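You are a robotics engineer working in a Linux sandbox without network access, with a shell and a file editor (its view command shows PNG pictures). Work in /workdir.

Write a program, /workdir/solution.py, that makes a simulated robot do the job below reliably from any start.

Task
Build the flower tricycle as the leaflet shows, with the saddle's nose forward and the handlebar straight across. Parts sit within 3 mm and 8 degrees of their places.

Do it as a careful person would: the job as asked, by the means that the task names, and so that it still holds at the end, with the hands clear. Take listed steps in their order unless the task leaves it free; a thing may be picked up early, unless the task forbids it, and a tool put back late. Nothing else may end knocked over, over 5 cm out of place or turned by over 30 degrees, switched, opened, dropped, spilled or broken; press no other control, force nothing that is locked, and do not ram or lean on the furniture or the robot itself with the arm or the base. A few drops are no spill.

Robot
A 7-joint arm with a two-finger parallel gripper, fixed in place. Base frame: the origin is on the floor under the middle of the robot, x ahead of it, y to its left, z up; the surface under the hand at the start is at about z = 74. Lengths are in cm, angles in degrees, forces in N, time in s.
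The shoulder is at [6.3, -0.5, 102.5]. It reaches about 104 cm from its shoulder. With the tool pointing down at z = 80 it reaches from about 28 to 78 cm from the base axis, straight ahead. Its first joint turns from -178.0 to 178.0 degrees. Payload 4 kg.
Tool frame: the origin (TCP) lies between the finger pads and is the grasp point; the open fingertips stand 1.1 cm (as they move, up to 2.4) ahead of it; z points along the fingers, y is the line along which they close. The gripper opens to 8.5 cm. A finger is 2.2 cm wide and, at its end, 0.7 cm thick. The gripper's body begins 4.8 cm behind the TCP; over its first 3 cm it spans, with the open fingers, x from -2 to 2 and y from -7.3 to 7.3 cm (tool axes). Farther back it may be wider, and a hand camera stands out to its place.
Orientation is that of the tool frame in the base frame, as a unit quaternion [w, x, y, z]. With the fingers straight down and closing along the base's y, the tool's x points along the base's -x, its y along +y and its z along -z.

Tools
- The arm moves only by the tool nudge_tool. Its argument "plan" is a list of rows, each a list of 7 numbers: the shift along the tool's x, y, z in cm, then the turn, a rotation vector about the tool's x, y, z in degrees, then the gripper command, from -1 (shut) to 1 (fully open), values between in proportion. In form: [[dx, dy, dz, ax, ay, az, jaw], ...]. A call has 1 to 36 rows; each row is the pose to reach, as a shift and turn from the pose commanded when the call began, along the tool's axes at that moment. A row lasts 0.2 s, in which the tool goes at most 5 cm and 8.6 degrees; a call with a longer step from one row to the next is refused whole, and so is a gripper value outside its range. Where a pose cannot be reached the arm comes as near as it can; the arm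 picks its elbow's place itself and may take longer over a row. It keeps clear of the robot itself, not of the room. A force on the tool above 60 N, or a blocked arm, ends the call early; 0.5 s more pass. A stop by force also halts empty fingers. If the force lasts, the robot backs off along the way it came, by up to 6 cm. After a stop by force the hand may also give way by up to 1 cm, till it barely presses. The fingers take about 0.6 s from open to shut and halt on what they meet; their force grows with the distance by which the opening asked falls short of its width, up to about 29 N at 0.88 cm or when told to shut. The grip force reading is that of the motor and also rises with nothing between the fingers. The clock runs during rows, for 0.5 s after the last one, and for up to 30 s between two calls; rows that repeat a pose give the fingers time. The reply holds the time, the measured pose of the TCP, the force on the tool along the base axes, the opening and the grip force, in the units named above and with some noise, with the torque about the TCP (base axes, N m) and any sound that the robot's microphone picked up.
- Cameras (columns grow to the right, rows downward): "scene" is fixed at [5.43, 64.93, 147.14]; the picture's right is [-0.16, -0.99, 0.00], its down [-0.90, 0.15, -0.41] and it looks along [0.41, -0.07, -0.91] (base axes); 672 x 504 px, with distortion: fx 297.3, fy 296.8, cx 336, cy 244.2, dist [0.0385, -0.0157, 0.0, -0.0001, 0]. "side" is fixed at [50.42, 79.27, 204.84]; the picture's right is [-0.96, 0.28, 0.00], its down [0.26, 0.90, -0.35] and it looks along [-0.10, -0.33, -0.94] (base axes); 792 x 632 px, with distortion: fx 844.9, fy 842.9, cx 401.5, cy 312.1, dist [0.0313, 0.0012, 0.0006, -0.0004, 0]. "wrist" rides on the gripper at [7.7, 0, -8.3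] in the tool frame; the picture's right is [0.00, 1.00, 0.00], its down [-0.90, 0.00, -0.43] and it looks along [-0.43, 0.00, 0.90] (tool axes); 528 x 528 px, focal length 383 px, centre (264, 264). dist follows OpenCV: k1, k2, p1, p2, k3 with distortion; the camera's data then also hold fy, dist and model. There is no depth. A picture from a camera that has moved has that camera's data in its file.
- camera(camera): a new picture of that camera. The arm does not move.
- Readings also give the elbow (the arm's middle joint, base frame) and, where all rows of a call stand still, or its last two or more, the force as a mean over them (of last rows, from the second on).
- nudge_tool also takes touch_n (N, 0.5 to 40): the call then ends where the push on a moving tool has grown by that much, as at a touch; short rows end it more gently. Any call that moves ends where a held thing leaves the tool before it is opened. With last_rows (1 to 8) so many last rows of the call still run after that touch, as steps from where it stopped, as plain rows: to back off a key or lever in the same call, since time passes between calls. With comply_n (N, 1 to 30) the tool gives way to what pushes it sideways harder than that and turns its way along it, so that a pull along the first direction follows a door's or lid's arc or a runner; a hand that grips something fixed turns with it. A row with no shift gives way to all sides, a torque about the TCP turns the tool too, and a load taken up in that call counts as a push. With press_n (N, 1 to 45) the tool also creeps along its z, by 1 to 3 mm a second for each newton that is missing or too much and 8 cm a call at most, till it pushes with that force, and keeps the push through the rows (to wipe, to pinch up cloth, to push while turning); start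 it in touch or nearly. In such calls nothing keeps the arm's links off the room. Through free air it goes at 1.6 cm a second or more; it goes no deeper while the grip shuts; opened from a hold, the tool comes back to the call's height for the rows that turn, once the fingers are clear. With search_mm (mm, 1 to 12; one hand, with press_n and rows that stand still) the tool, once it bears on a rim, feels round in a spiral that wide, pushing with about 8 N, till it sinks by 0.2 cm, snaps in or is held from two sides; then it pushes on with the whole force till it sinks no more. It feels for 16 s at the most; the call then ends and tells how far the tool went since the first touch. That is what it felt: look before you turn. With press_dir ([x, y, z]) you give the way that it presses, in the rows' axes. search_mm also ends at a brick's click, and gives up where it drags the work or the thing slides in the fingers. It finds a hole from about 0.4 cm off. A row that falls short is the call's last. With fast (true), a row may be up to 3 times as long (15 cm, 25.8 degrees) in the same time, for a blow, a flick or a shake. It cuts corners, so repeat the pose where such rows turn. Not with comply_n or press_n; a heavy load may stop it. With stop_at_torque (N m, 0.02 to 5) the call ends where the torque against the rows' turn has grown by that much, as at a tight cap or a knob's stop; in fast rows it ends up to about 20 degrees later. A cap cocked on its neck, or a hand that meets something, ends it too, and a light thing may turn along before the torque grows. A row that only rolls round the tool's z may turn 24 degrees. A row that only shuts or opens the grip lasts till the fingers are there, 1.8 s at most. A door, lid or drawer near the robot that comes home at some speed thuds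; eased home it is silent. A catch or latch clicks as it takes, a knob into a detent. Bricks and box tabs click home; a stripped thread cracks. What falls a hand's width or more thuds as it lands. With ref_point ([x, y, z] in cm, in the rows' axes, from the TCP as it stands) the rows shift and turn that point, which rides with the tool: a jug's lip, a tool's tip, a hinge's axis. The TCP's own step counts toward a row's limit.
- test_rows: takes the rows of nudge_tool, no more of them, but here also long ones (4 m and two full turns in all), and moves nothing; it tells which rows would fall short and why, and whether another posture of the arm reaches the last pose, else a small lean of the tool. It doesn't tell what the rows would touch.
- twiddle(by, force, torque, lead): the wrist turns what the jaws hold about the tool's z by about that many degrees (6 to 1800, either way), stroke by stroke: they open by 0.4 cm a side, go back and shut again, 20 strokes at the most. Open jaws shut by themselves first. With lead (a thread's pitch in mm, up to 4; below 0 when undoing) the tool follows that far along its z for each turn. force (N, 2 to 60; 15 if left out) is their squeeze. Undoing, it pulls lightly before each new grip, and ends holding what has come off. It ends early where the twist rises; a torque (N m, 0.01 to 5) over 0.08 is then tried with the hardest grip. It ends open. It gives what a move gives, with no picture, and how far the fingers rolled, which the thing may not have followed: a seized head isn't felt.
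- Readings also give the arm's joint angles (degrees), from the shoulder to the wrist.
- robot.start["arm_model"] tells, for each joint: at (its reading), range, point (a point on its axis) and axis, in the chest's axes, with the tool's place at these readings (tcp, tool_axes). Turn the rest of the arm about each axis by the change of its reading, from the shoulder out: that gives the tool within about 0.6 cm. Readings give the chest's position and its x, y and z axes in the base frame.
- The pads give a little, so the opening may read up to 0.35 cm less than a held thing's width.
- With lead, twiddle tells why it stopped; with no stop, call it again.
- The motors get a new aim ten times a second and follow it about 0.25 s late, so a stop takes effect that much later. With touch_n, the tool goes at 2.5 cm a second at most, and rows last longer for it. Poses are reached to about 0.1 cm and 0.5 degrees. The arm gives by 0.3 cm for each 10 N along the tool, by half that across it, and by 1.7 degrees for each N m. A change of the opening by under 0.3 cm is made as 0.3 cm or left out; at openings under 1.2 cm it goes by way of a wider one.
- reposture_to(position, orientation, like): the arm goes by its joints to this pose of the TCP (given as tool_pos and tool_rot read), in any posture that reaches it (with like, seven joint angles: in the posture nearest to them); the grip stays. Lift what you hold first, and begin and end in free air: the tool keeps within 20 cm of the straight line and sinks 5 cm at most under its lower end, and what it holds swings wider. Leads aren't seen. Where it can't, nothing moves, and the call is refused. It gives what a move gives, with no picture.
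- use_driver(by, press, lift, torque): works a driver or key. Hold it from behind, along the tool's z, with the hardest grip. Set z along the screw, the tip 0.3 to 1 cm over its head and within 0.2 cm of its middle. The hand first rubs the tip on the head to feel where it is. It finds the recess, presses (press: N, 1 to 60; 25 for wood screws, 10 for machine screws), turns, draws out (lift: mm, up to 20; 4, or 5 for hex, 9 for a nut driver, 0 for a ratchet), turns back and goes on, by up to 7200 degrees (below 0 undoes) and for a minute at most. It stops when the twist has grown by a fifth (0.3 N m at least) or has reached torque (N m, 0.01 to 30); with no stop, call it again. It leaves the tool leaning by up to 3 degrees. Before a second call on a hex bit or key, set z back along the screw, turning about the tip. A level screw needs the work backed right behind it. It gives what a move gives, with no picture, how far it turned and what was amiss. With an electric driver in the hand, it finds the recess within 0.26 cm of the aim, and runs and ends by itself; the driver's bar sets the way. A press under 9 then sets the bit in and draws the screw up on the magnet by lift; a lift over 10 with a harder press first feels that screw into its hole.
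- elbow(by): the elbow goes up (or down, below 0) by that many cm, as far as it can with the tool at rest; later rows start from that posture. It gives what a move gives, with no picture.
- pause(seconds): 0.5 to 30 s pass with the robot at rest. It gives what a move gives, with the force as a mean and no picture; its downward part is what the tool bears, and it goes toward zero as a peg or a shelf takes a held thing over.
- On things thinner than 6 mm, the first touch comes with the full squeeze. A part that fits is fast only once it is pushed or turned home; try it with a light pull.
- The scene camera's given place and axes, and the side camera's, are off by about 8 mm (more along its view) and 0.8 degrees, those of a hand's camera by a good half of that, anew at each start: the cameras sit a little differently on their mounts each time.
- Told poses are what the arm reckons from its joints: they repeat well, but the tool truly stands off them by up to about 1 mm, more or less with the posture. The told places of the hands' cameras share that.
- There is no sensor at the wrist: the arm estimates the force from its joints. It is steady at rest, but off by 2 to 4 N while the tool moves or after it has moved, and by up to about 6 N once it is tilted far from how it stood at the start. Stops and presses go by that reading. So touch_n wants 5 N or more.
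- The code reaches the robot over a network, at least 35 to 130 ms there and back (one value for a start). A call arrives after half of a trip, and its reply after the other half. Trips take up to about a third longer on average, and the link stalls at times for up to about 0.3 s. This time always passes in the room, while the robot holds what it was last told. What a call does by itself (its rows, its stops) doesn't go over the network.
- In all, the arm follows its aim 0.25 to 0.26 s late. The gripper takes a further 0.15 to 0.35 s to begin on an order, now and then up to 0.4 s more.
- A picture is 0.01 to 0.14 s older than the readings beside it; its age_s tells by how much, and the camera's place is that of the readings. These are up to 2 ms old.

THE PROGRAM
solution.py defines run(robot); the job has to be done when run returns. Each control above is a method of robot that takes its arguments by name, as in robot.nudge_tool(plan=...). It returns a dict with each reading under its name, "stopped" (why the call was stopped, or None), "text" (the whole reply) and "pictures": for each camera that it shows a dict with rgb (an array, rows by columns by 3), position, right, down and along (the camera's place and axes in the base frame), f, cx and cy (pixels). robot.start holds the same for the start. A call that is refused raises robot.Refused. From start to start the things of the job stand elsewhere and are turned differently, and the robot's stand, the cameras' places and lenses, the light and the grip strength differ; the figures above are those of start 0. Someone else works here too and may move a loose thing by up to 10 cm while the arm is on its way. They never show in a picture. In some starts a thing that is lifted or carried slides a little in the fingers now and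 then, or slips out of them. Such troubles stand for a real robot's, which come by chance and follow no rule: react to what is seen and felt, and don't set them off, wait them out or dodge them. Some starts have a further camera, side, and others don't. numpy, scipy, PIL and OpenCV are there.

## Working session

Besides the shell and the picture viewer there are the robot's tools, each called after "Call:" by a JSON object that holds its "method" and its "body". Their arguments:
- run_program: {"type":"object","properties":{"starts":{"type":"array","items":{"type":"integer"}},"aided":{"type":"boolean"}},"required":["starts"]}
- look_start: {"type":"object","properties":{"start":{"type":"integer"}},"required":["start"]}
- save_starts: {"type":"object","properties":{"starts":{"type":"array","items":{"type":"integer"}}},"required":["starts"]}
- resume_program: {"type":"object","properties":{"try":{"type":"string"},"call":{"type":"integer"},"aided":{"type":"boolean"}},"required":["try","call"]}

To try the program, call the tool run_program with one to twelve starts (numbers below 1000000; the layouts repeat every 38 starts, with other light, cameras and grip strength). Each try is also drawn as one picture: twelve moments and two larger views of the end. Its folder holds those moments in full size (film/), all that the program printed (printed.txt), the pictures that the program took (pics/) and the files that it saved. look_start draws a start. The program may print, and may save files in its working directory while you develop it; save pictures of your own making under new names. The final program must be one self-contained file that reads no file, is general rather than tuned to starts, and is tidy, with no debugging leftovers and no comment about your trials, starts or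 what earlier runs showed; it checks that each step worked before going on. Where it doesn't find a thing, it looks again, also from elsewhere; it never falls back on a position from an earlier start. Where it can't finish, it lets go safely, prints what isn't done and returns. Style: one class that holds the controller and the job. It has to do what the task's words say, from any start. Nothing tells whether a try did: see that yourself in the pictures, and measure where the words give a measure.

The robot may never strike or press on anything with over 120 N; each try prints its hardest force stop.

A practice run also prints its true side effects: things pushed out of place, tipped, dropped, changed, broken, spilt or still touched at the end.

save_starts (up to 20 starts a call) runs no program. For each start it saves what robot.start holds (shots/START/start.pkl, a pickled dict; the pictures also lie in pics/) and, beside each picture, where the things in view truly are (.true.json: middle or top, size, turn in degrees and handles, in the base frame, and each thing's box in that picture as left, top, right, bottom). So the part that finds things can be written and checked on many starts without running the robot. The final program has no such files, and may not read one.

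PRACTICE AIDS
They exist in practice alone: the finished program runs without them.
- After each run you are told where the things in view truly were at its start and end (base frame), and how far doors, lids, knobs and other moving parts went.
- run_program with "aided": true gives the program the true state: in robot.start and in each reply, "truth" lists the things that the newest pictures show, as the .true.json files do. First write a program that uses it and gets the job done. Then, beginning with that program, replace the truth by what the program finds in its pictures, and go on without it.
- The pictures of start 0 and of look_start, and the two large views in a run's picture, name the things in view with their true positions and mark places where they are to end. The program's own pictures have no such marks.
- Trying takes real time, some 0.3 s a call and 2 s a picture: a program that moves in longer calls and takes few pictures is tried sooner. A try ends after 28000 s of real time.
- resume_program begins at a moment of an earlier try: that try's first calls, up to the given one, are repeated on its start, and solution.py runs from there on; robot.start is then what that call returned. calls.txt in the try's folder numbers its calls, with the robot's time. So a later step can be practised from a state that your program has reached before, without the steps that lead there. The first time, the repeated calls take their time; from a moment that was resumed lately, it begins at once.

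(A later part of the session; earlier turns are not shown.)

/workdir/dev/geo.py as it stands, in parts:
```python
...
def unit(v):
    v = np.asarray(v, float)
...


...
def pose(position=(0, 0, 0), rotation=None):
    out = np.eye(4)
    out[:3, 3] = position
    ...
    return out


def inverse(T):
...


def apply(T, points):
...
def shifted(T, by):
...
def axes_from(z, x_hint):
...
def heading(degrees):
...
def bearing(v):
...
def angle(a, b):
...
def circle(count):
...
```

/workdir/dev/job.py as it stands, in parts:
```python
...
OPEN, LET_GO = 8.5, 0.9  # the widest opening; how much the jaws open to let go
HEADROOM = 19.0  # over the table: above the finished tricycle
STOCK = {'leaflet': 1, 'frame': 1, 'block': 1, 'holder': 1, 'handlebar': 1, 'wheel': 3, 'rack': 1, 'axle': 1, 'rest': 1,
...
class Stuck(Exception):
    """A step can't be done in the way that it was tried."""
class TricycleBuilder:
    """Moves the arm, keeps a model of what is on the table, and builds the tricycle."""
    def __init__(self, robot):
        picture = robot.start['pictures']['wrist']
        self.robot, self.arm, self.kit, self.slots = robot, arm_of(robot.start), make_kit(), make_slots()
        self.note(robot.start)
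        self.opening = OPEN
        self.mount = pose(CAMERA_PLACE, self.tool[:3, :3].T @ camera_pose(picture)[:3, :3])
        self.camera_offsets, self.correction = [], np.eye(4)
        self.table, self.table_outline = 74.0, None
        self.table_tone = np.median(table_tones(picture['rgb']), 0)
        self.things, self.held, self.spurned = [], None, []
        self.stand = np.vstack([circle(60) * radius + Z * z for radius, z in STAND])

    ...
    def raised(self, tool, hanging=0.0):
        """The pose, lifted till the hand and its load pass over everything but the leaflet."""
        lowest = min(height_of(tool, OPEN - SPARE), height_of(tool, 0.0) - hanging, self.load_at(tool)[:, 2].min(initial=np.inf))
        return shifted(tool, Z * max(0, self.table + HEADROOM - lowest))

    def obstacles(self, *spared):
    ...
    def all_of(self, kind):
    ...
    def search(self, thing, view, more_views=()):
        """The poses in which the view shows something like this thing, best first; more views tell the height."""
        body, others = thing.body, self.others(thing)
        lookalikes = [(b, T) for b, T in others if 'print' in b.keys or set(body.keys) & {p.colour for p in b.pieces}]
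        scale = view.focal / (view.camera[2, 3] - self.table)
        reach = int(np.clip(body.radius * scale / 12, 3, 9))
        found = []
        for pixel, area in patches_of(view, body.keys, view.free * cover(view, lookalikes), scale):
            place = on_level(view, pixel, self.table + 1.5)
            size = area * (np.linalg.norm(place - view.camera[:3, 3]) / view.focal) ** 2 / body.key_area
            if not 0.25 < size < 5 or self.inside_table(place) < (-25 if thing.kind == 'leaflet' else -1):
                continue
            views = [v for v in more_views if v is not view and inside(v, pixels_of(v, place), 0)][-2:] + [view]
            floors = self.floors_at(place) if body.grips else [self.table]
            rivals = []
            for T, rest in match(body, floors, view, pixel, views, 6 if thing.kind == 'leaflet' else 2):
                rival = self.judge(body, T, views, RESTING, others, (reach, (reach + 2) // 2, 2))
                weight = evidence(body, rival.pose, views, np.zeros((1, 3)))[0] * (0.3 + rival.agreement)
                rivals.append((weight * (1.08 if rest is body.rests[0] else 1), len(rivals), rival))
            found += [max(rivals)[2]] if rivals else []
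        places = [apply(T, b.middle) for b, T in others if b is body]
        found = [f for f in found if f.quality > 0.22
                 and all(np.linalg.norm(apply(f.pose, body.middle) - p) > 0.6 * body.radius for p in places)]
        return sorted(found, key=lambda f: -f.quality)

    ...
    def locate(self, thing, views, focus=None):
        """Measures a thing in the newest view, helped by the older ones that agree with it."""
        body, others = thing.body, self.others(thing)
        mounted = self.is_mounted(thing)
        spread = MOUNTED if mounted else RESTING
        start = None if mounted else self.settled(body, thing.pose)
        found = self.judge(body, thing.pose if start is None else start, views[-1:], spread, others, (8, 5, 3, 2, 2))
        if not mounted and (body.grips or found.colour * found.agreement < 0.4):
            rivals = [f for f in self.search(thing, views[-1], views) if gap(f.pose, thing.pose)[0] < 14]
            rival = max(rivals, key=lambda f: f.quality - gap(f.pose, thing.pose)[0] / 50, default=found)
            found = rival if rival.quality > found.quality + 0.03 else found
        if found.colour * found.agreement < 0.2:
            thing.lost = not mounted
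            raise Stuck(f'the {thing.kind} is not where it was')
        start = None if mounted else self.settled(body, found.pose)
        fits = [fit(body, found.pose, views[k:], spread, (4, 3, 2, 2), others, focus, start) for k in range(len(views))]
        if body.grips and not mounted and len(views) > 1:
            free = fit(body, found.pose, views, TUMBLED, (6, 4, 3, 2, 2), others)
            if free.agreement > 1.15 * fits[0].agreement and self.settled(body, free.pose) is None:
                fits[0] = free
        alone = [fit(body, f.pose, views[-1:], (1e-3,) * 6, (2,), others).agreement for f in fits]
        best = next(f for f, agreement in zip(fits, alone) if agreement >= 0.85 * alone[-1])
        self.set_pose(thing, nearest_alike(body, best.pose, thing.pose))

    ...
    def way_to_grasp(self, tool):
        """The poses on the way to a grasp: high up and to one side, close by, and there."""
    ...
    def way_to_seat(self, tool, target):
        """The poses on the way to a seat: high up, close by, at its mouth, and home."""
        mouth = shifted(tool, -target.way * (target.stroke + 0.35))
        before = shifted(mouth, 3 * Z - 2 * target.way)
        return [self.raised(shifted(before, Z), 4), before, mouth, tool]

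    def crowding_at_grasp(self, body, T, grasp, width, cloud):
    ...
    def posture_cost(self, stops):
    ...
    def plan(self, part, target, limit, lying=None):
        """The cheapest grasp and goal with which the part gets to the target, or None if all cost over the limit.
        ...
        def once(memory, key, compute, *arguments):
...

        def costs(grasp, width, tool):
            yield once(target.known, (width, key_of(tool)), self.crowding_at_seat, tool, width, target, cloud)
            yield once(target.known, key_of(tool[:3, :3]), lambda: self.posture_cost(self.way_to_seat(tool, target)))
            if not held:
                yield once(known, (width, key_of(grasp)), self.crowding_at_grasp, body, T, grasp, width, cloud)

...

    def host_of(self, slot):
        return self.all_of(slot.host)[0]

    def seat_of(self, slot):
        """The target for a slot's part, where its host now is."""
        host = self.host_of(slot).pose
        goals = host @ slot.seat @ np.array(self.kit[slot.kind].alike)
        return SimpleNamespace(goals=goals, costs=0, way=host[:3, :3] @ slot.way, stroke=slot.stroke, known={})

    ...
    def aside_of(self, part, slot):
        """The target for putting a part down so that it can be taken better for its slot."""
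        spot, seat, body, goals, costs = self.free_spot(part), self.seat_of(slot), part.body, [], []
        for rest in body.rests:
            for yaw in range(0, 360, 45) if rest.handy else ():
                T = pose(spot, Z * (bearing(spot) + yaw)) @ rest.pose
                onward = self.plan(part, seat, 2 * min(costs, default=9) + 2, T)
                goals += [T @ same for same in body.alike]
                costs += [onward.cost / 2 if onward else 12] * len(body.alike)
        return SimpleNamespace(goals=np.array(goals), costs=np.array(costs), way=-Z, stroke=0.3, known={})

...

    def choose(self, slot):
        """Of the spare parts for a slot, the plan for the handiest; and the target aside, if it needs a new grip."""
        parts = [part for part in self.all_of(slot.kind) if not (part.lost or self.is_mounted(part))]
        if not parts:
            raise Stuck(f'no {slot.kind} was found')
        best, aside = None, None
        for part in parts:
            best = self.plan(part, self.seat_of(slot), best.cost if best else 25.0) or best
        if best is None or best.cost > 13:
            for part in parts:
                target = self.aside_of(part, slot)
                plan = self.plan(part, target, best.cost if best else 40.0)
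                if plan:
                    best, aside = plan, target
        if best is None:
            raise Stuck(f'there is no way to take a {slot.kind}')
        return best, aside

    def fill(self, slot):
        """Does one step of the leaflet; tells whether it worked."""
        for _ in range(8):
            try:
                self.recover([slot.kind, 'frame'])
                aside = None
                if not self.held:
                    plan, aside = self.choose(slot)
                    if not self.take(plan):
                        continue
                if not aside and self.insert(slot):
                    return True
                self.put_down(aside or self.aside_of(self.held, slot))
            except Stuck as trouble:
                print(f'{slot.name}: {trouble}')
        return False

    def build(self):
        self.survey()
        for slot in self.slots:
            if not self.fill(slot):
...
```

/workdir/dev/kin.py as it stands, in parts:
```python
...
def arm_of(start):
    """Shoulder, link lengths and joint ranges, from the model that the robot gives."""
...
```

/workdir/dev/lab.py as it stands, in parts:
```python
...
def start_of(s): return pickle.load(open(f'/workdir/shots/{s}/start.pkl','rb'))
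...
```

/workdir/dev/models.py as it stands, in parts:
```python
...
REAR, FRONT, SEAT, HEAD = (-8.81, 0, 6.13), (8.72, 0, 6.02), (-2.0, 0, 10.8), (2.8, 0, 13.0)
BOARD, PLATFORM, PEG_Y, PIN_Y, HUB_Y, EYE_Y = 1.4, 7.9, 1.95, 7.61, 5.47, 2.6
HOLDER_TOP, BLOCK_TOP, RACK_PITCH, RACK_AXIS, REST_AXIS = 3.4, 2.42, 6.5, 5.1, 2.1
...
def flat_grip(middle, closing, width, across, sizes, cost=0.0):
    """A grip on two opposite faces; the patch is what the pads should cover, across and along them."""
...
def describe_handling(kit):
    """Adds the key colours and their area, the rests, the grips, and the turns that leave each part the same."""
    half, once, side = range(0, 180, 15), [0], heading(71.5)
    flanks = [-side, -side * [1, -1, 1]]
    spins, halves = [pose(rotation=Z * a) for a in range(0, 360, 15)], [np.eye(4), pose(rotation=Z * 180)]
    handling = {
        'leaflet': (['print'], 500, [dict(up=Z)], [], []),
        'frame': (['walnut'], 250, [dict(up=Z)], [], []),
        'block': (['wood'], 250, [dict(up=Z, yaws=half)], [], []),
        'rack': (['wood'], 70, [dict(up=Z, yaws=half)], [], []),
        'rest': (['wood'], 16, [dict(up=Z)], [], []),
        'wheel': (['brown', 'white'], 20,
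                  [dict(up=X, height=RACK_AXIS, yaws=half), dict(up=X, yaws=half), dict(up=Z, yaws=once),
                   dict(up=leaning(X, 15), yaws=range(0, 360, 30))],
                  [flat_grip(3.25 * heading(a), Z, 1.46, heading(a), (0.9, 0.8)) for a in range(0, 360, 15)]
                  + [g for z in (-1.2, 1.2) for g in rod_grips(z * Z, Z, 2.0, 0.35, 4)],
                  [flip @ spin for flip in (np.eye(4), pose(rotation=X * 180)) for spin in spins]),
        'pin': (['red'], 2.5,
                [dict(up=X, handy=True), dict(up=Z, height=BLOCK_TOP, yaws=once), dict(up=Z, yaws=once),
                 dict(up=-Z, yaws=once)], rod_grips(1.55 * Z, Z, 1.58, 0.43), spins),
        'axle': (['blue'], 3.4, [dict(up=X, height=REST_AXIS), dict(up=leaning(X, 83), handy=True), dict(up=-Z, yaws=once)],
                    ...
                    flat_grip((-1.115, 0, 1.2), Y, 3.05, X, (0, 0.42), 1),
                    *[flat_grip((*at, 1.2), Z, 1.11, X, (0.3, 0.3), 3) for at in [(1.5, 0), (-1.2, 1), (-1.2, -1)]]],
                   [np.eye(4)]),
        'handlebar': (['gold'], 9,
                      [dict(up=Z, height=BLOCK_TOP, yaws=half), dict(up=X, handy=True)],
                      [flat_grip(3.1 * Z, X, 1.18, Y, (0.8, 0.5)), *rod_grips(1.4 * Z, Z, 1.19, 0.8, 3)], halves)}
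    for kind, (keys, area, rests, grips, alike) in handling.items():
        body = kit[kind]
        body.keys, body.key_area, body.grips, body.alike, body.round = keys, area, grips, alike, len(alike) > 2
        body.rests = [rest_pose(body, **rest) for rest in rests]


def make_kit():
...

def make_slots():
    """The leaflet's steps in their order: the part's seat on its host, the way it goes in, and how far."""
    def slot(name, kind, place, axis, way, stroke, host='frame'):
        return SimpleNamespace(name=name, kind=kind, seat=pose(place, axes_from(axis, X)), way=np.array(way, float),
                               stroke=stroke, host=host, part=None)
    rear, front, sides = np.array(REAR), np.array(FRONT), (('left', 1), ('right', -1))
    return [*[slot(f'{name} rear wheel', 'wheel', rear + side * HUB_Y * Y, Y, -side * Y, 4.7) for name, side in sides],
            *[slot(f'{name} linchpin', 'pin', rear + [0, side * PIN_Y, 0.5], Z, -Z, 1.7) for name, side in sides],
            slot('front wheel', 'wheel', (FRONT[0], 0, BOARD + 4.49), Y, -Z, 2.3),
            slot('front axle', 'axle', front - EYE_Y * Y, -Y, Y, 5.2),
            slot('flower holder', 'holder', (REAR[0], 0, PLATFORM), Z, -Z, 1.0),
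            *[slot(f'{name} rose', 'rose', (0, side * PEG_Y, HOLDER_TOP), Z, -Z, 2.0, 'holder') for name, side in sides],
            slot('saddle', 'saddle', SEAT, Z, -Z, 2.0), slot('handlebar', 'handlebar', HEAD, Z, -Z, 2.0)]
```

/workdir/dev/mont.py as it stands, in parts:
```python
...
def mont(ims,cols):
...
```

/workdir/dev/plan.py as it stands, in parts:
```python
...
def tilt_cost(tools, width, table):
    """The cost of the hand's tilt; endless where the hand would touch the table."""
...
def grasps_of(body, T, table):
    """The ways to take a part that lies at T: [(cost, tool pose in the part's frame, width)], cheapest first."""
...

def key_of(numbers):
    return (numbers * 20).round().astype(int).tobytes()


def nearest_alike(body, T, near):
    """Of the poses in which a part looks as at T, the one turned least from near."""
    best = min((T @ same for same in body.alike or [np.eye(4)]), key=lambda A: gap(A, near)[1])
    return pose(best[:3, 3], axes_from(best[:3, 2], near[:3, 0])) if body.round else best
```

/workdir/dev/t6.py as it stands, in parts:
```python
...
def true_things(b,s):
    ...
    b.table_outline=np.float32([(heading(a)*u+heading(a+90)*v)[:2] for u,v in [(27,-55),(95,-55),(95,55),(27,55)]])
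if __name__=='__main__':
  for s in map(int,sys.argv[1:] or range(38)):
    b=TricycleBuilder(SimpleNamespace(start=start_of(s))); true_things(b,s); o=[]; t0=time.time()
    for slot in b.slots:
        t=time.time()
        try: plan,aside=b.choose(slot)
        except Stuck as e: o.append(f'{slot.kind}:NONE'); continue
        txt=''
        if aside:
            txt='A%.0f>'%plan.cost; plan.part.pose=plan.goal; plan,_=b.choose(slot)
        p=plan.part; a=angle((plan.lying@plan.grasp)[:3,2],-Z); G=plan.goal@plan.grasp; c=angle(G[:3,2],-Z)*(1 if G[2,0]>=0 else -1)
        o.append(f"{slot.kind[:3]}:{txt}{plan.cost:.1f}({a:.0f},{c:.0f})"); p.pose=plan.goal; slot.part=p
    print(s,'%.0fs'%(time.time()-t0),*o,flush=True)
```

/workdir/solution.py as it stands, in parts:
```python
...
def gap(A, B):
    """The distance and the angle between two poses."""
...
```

View /workdir/pics/layouts.png

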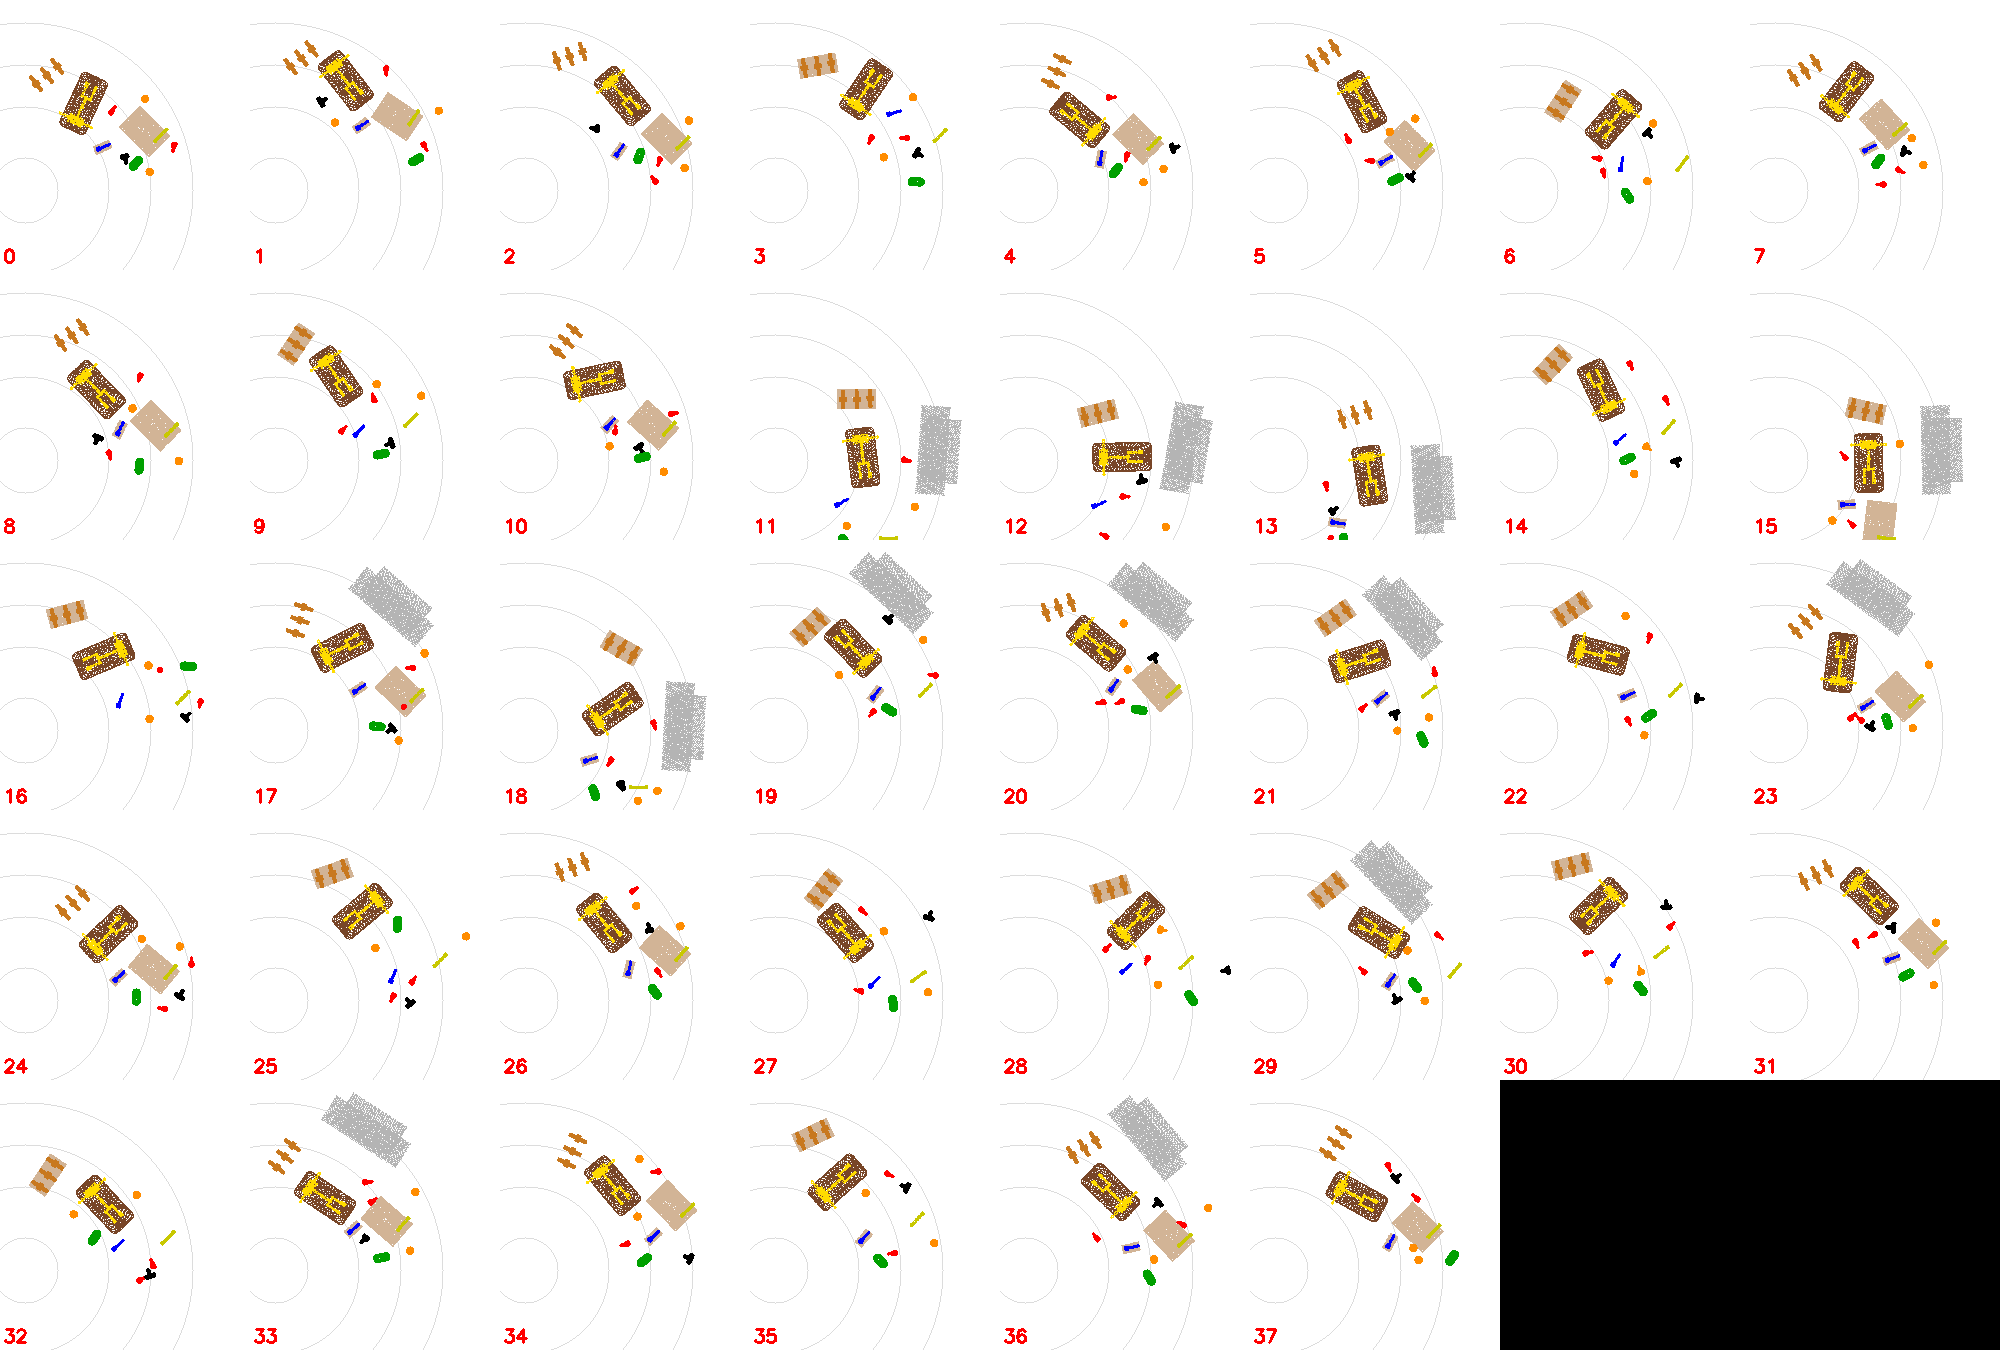

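```bash
cd /workdir; export OMP_NUM_THREADS=1 OPENBLAS_NUM_THREADS=1; cat > dev/t9.py <<'E'
exec(open('/workdir/dev/t6.py').read().split("if __name__")[0])
for s in range(38):
    b=TricycleBuilder(SimpleNamespace(start=start_of(s))); true_things(b,s); f=b.all_of('frame')[0].pose; a=b.arm
    if s==0: print(a.upper,a.fore,a.hand)
    o=[]
    for p in [(-8.81,10.5,9.4),(-8.81,-10.5,9.4),(8.72,-9.2,7.5),(2.8,0,19.5),(8.72,0,12)]:
        o.append(np.linalg.norm(apply(f,p)+Z*a.hand-a.shoulder))
    w=max(np.linalg.norm(t.pose[:3,3]+Z*(a.hand+3.3)-a.shoulder) for t in b.all_of('wheel'))
    h=max(np.linalg.norm(t.pose[:3,3]+Z*(a.hand+3.3)-a.shoulder) for t in b.all_of('handlebar'))
    if max(o)>66 or min(o)<30 or w>69 or h>69: print(s,a.shoulder.round(1),np.round(o),'wheel %.0f bar %.0f'%(w,h))
E
python3 dev/t9.py
```

```text
42.079309811189354 31.44109791087595 30.950008077543696
1 [  6.   -0.  102.5] [73. 56. 48. 62. 58.] wheel 69 bar 70
2 [  6.    0.  102.5] [73. 53. 52. 64. 61.] wheel 70 bar 73
3 [  6.    0.  102.5] [54. 55. 71. 67. 71.] wheel 65 bar 78
5 [  6.    0.  102.5] [69. 51. 45. 58. 54.] wheel 72 bar 69
6 [  6.   -0.  102.5] [61. 59. 42. 52. 43.] wheel 51 bar 71
11 [  6.   -0.  102.5] [48. 28. 31. 42. 40.] wheel 50 bar 61
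13 [  6.   -0.  102.5] [50. 30. 37. 46. 46.] wheel 46 bar 68
16 [  6.   -0.  102.5] [54. 61. 46. 50. 42.] wheel 61 bar 71
18 [  6.    0.  102.5] [29. 37. 50. 45. 48.] wheel 59 bar 56
21 [  6.    0.  102.5] [47. 37. 54. 55. 57.] wheel 65 bar 70
25 [  6.   -0.  102.5] [64. 67. 50. 57. 49.] wheel 69 bar 76
26 [  6.   -0.  102.5] [62. 43. 40. 53. 50.] wheel 70 bar 72
28 [  6.    0.  102.5] [53. 55. 71. 67. 70.] wheel 69 bar 73
29 [  6.    0.  102.5] [50. 68. 61. 57. 53.] wheel 63 bar 81
30 [  6.    0.  102.5] [62. 66. 49. 55. 47.] wheel 70 bar 64
31 [  6.    0.  102.5] [76. 56. 54. 66. 64.] wheel 66 bar 77
34 [  6.    0.  102.5] [67. 47. 45. 58. 55.] wheel 66 bar 77
35 [  6.    0.  102.5] [46. 39. 56. 55. 58.] wheel 70 bar 67
36 [  6.    0.  102.5] [43. 63. 62. 56. 54.] wheel 68 bar 72
37 [  6.    0.  102.5] [58. 38. 44. 53. 53.] wheel 72 bar 73
```

```bash
cd /workdir; export OMP_NUM_THREADS=1 OPENBLAS_NUM_THREADS=1; python3 - <<'E'
s=open('/workdir/dev/models.py').read()
s=s.replace("""        'frame': (['walnut'], 250, [dict(up=Z)], [], []),""","""        'frame': (['walnut'], 250, [dict(up=Z)],
                  [flat_grip(np.subtract(top, 1.3 * Z), Y, 1.36, Z, (1.0, 0), k) for k, top in enumerate((SEAT, HEAD))], []),""")
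s=s.replace("""[dict(up=X, height=RACK_AXIS, yaws=half), dict(up=X, yaws=half), dict(up=Z, yaws=once),""","""[dict(up=X, height=RACK_AXIS, yaws=half), dict(up=X, yaws=half, handy=True), dict(up=Z, yaws=once),""")
s=s.replace("""body.keys, body.key_area, body.grips, body.alike, body.round = keys, area, grips, alike, len(alike) > 2""","""body.keys, body.key_area, body.grips, body.alike = keys, area, grips, alike or [np.eye(4)]
        body.is_part, body.round = bool(alike), len(alike) > 2""")
a=s.index("def make_slots")
s=s[:a]+'''def make_slot(name, kind, place, axis, way, stroke, host='frame'):
    """A part's seat on its host, the way that it goes in, and how far."""
    return SimpleNamespace(name=name, kind=kind, seat=pose(place, axes_from(axis, X)), way=np.array(way, float),
                           stroke=stroke, host=host, part=None)


def make_steps():
    """The leaflet's steps in their order."""
    rear, front, sides = np.array(REAR), np.array(FRONT), (('left', 1), ('right', -1))
    return [*[make_slot(f'{name} rear wheel', 'wheel', rear + side * HUB_Y * Y, Y, -side * Y, 4.7) for name, side in sides],
            *[make_slot(f'{name} linchpin', 'pin', rear + [0, side * PIN_Y, 0.5], Z, -Z, 1.7) for name, side in sides],
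            make_slot('front wheel', 'wheel', (FRONT[0], 0, BOARD + 4.49), Y, -Z, 2.3),
            make_slot('front axle', 'axle', front - EYE_Y * Y, -Y, Y, 5.2),
            make_slot('flower holder', 'holder', (REAR[0], 0, PLATFORM), Z, -Z, 1.0),
            *[make_slot(f'{name} rose', 'rose', (0, side * PEG_Y, HOLDER_TOP), Z, -Z, 2.0, 'holder') for name, side in sides],
            make_slot('saddle', 'saddle', SEAT, Z, -Z, 2.0), make_slot('handlebar', 'handlebar', HEAD, Z, -Z, 2.0)]
'''
open('/workdir/dev/models.py','w').write(s)
s=open('/workdir/dev/plan.py').read()
s=s.replace("body.alike or [np.eye(4)]","body.alike"); open('/workdir/dev/plan.py','w').write(s)
s=open('/workdir/dev/job.py').read()
s=s.replace("self.robot, self.arm, self.kit, self.slots = robot, arm_of(robot.start), make_kit(), make_slots()","""self.robot, self.arm, self.kit, self.steps = robot, arm_of(robot.start), make_kit(), make_steps()
        self.parking = make_slot('upright linchpin', 'pin', HEAD, Z, -Z, 1.7)
        self.slots = [*self.steps, self.parking]""")
s=s.replace("if body.grips else","if body.is_part else").replace("(body.grips or","(body.is_part or").replace("if body.grips and","if body.is_part and")
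s=s.replace("""        return shifted(tool, Z * max(0, self.table + HEADROOM - lowest))
""","""        return self.in_reach(shifted(tool, Z * max(0, self.table + HEADROOM - lowest)))

    def in_reach(self, tool, spare=1.5):
        \"\"\"The pose, moved on its level as far as the arm needs to hold it.\"\"\"
        wrist = tool[:3, 3] - self.arm.hand * tool[:3, 2] - self.arm.shoulder
        near, far = np.sqrt(np.maximum(np.square([29, self.arm.upper + self.arm.fore - spare]) - wrist[2] ** 2, 0))
        out = math.hypot(*wrist[:2])
        return shifted(tool, unit(wrist * [1, 1, 0]) * np.clip(np.clip(out, near, far) - out, -7, 7))
""")
s=s.replace("before = shifted(mouth, 3 * Z - 2 * target.way)","before = self.in_reach(shifted(mouth, 3 * Z - 2 * target.way), 0.7)")
a=s.index("        def costs(grasp"); b=s.index("    def host_of")
s=s[:a]+'''        def picking(grasp, width):
            yield once(known, key_of(grasp[:3, :3]), lambda: self.posture_cost(self.way_to_grasp(T @ grasp)))
            yield self.crowding_at_grasp(body, T, grasp, width, cloud)

        def placing(tool, width):
            yield once(target.known, (width, key_of(tool)), self.crowding_at_seat, tool, width, target, cloud)
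            yield once(target.known, key_of(tool[:3, :3]), lambda: self.posture_cost(self.way_to_seat(tool, target)))

        for cost, grasp, width in [(0, inverse(part.grip), part.width)] if held else grasps_of(body, T, self.table):
            if cost > limit:
                break
            tools = target.goals @ grasp
            tilts = target.costs + tilt_cost(tools, width, self.table)
            if not held:
                cost = add_up(cost, picking(grasp, width), limit - tilts.min())
            for k in tilts.argsort():
                total = add_up(cost + tilts[k], placing(tools[k], width), limit)
                if total < limit:
                    best = SimpleNamespace(cost=total, part=part, lying=T, grasp=grasp, width=width, target=target,
                                           goal=target.goals[k])
                    limit = total - 0.1
        return best

'''+s[b:]
s=s.replace("""        return SimpleNamespace(goals=goals, costs=0, way=host[:3, :3] @ slot.way, stroke=slot.stroke, known={})""","""        return SimpleNamespace(slot=slot, goals=goals, costs=DETOUR if slot is self.parking else 0,
                               way=host[:3, :3] @ slot.way, stroke=slot.stroke, known={})""")
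s=s.replace("return SimpleNamespace(goals=np.array(goals), costs=np.array(costs), way=-Z, stroke=0.3, known={})","return SimpleNamespace(slot=None, goals=np.array(goals), costs=DETOUR + np.array(costs), way=-Z, stroke=0.3, known={})")
s=s.replace("HEADROOM = ","DETOUR = 2.0  # the cost of letting a part go on its way and taking it anew\nHEADROOM = ")
a=s.index("    def choose"); b=s.index("    def fill")
s=s[:a]+'''    def choose(self, slot):
        """The best plan for a slot's part: straight to its seat, or first to where it can be taken better."""
        parts = [part for part in ([self.held] if self.held else self.all_of(slot.kind))
                 if not (part.lost or any(step.part is part for step in self.steps))]
        if slot.kind == 'pin' and self.parking.part:
            parts = [self.parking.part]
        if not parts:
            raise Stuck(f'no {slot.kind} was found')
        best = None
        for goal in [self.parking] * (slot.kind == 'pin' and not self.parking.part) + [slot]:
            target = self.seat_of(goal)
            for part in parts:
                best = self.plan(part, target, best.cost if best else 25.0) or best
        if best is None or best.cost > 11:
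            for part in parts:
                best = self.plan(part, self.aside_of(part, slot), best.cost if best else 40.0) or best
        if best is None:
            raise Stuck(f'there is no way to bring a {slot.kind}')
        return best

    def nearer_places(self, frame):
        """If a seat lies at the end of the arm's reach, the free places nearer by to which the frame can slide."""
        mouths = np.array([apply(frame.pose, slot.seat[:3, 3] - slot.way * (slot.stroke + 0.35))
                           for slot in self.steps if slot.kind == 'wheel' and not slot.part] or [frame.pose[:3, 3]])
        wrists = mouths + Z * (self.arm.hand + 3.3) - self.arm.shoulder
        farthest = max(wrists, key=np.linalg.norm)
        if np.linalg.norm(farthest) < self.arm.upper + self.arm.fore - 1.5:
            return None
        around = cKDTree(self.obstacles(frame, *[slot.part for slot in self.slots]))
        goals, costs = [], []
        for length, way in itertools.product((4.4, 3.0, 1.8), range(-45, 46, 15)):
            shift = -length * heading(bearing(farthest) + way)
            room = min(around.query(apply(frame.pose, frame.body.cloud) + shift * share)[0].min() for share in (0.5, 1))
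            goals.append(shifted(frame.pose, shift))
            costs.append(2 * (4.4 + shift @ unit(farthest)) + 15 * max(0, 1 - room))
        return SimpleNamespace(slot=None, goals=np.array(goals), costs=np.array(costs), way=-Z, stroke=0, known={})

'''+s[b:]
open('/workdir/dev/job.py','w').write(s)
s=open('/workdir/dev/plan.py').read()
s=s.replace("def key_of",'''def add_up(cost, more_costs, limit):
    """The sum of the costs, worked out only as long as it stays under the limit."""
    while cost < limit and (more := next(more_costs, None)) is not None:
        cost += more
    return cost


def key_of''')
open('/workdir/dev/plan.py','w').write(s)
s=open('/workdir/dev/t6.py').read()
a=s.index("if __name__")
s=s[:a]+'''if __name__=='__main__':
  for s in map(int,sys.argv[1:] or range(38)):
    b=TricycleBuilder(SimpleNamespace(start=start_of(s))); true_things(b,s); o=[]; t0=time.time(); fr=b.all_of('frame')[0]
    tg=b.nearer_places(fr)
    if tg: plan=b.plan(fr,tg,40); o.append('PULL%.1f/%.1f'%(gap(plan.goal,fr.pose)[0],plan.cost)); fr.pose=plan.goal
    for slot in b.steps:
        txt=slot.kind[:2]+':'
        for _ in range(4):
            try: plan=b.choose(slot)
            except Stuck as e: txt+='NONE'; break
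            p=plan.part; P=plan.lying@plan.grasp; a=angle(P[:3,2],-Z)*(1 if P[2,0]>=-0.01 else -1); G=plan.goal@plan.grasp; c=angle(G[:3,2],-Z)*(1 if G[2,0]>=-0.01 else -1)
            txt+=f"{plan.cost:.0f}"+(f"({a:.0f},{c:.0f})" if max(abs(a),abs(c))>25 else ''); p.pose=plan.goal; b.parking.part=None
            if plan.target.slot: plan.target.slot.part=p
            if plan.target.slot is slot: break
            txt+='P' if plan.target.slot else 'A'
        o.append(txt)
    print(s,'%.0fs'%(time.time()-t0),*o,flush=True)
'''
open('/workdir/dev/t6.py','w').write(s)
E
(timeout 570 python3 dev/t6.py $(seq 0 2 37) > /tmp/a.txt 2>&1 &  timeout 570 python3 dev/t6.py $(seq 1 2 37) > /tmp/b.txt 2>&1; wait); sort -n /tmp/a.txt /tmp/b.txt
```

```text
0 25s wh:2 wh:2 pi:6(15,-75) pi:6A4(-15,75) wh:1 ax:2 ho:1 ro:1 ro:1 sa:7A6(60,-30) ha:0
1 29s PULL4.4/0.9 wh:2 wh:2 pi:6(-8,83)P1 pi:9(15,90) wh:1 ax:2 ho:1 ro:1 ro:1 sa:18A13(0,90) ha:0
2 50s PULL4.4/0.9 wh:2 wh:2(0,-30) pi:6(-8,82)P1 pi:6A6(60,-30) wh:1 ax:2 ho:1 ro:1 ro:8(-45,50)A3(52,-32) sa:6A5(52,-38) ha:0
3 60s wh:2 wh:2 pi:6(-23,68) pi:6(-8,82) wh:1 ax:3 ho:1 ro:1 ro:1 sa:12A12A12A12A ha:1
4 44s wh:2(0,30) wh:2(0,30) pi:6(8,-82)P1 pi:12A6(8,-83)P1 wh:1 ax:3 ho:1 ro:1 ro:1 sa:18A18A18A18A ha:0
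5 28s wh:2 wh:2 pi:6(-8,82)P1 pi:5(-15,75) wh:1 ax:2 ho:1 ro:1 ro:1 sa:13(0,90) ha:0
6 26s wh:2 wh:2 pi:6(-15,75) pi:5(-15,75) wh:1 ax:2 ho:1 ro:1 ro:1 sa:17(-8,90) ha:0
7 66s wh:2 wh:2 pi:6(-8,82)P1 pi:4(-15,75) wh:1 ax:2 ho:1 ro:1 ro:1 sa:18A18A18A18A ha:0
8 27s wh:2(0,30) wh:2(0,30) pi:6(-8,82)P1 pi:6(-8,82)P1 wh:1 ax:3 ho:1 ro:1 ro:1 sa:18(68,90) ha:0
9 44s wh:2 wh:2 pi:6(-8,82)P1 pi:9(0,-90)P1 wh:1 ax:3 ho:1 ro:1 ro:8(-45,50)A4(-45,40) sa:13(0,90) ha:0
10 26s wh:2 wh:2 pi:8(-8,79)P1 pi:NONE wh:1 ax:2 ho:3 ro:1 ro:1 sa:15(-8,90) ha:0
11 38s wh:2 wh:2(0,30) pi:6(8,-82)P1 pi:6(8,-82)P1 wh:1 ax:3 ho:1 ro:1 ro:1 sa:19(-30,-30)A18A16(60,90) ha:0
12 27s wh:2 wh:2 pi:6(-8,82)P1 pi:6(-15,75) wh:1 ax:2 ho:1 ro:1 ro:1 sa:13(8,90) ha:0
13 54s wh:2 wh:3 pi:6(8,-82)P1 pi:13(15,-90)P1 wh:1 ax:3 ho:1 ro:1 ro:12(-45,50)A3(52,-32) sa:9(-45,45) ha:0
14 45s wh:2 wh:2 pi:6(-8,82)P1 pi:6(-8,82)P1 wh:1 ax:2 ho:1 ro:1 ro:3(30,-34) sa:18A18A18A18A ha:0
15 36s wh:2 wh:2(0,30) pi:6(-8,82)P1 pi:NONE wh:1 ax:3 ho:1 ro:1 ro:1 sa:18A18A18A18A ha:0
16 31s wh:2 wh:2 pi:1 pi:NONE wh:1 ax:2 ho:2 ro:1 ro:1 sa:14(45,90) ha:0
17 21s wh:2 wh:2 pi:1 pi:6(-8,82) wh:1 ax:2 ho:1 ro:1 ro:1 sa:14(0,90) ha:0
18 20s wh:2 wh:2 pi:4(15,-75) pi:5(45,-45) wh:1 ax:5 ho:1 ro:1 ro:1 sa:1 ha:0
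19 20s wh:2 wh:2(0,30) pi:6(-8,83)P1 pi:NONE wh:1 ax:2 ho:1 ro:1 ro:1 sa:NONE ha:0
20 38s wh:2 wh:2(0,-30) pi:6(-8,82)P1 pi:6(-8,82)P1 wh:1 ax:2 ho:1 ro:1 ro:1 sa:19A18A18A18A ha:0
21 20s wh:2 wh:2 pi:7(0,90)P1 pi:9(15,90) wh:1 ax:2 ho:1 ro:1 ro:1 sa:13(0,90) ha:0
22 20s wh:2 wh:2 pi:6(-8,82)P1 pi:7(0,-90)P1 wh:1 ax:2 ho:1 ro:1 ro:1 sa:NONE ha:0
23 31s wh:2 wh:2 pi:5(15,-75) pi:9(0,90)P1 wh:1 ax:2 ho:1 ro:1 ro:1 sa:18A18A18A18A ha:0
24 22s wh:2 wh:2 pi:6(-8,82)P1 pi:NONE wh:1 ax:2 ho:1 ro:1 ro:1 sa:13(0,90) ha:0
25 24s wh:2 wh:2 pi:4(-23,68) pi:6(-8,82)P1 wh:1 ax:2 ho:1 ro:1 ro:3(38,38) sa:12(45,90) ha:1
26 19s wh:2 wh:2(0,30) pi:6(8,-82)P1 pi:NONE wh:1 ax:2 ho:1 ro:1 ro:1 sa:9A5(52,-38) ha:0
27 25s wh:2(0,-30) wh:2(0,30) pi:6(8,-82)P1 pi:6(-8,82)P1 wh:1 ax:2 ho:1 ro:1 ro:1 sa:17(60,-48)A6(52,-38) ha:0
28 58s wh:2 wh:2 pi:7(8,-82)P1 pi:9(0,90)P1 wh:1 ax:3 ho:1 ro:1 ro:3(15,-56) sa:19(38,38)A15A15A15A ha:0
29 52s wh:2 wh:2 pi:5(-15,75) pi:11(23,-68)P1 wh:1 ax:2 ho:1 ro:1 ro:11(-30,65)A3(52,-33) sa:18A18A18A18A ha:1
30 23s wh:2 wh:2 pi:4(23,-68) pi:8(0,90)P1 wh:1 ax:2 ho:1 ro:1 ro:2(-30,34) sa:12(45,90) ha:0
32 25s wh:2 wh:2(0,30) pi:6(-8,82)P1 pi:11(15,-90)P1 wh:1 ax:2 ho:1 ro:1 ro:1 sa:16(60,90) ha:0
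34 22s wh:2 wh:2 pi:6(-8,82)P1 pi:11(15,90) wh:1 ax:2 ho:1 ro:1 ro:1 sa:13(52,90) ha:1
```

```bash
cd /workdir; export OMP_NUM_THREADS=1 OPENBLAS_NUM_THREADS=1; cat > dev/t8b.py <<'E'
exec(open('/workdir/dev/t6.py').read().split("if __name__")[0])
ims=[]
col=dict(frame=(40,70,120),wheel=(30,120,200),pin=(0,0,255),rose=(0,140,255),saddle=(0,0,0),handlebar=(0,200,200),axle=(255,0,0),holder=(0,160,0),rest=(150,180,210),rack=(150,180,210),leaflet=(180,180,180),block=(150,180,210))
for s in range(38):
    b=TricycleBuilder(SimpleNamespace(start=start_of(s))); true_things(b,s)
    for p in b.things:
        if p.kind not in('pin','saddle','rose'): continue
        d=cKDTree(b.obstacles(p)).query(apply(p.pose,p.body.cloud))[0].min()
        if d>1.3: continue
        im=np.full((200,200,3),255,np.uint8); c=p.pose[:3,3]; P=lambda q:(int(100+14*(q[0]-c[0])),int(100-14*(q[1]-c[1])))
        for t in sorted(b.things,key=lambda t:t.body.is_part):
            for q in apply(t.pose,t.body.cloud): cv2.circle(im,P(q),2,col[t.kind],-1)
        cv2.putText(im,f'{s} {p.kind} {d:.1f}',(3,192),0,0.6,(255,0,255),2); ims.append(im)
cv2.imwrite('/workdir/pics/tight.png',mont(ims,8))
E
python3 dev/t8b.py
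```

```text
(no output)
```

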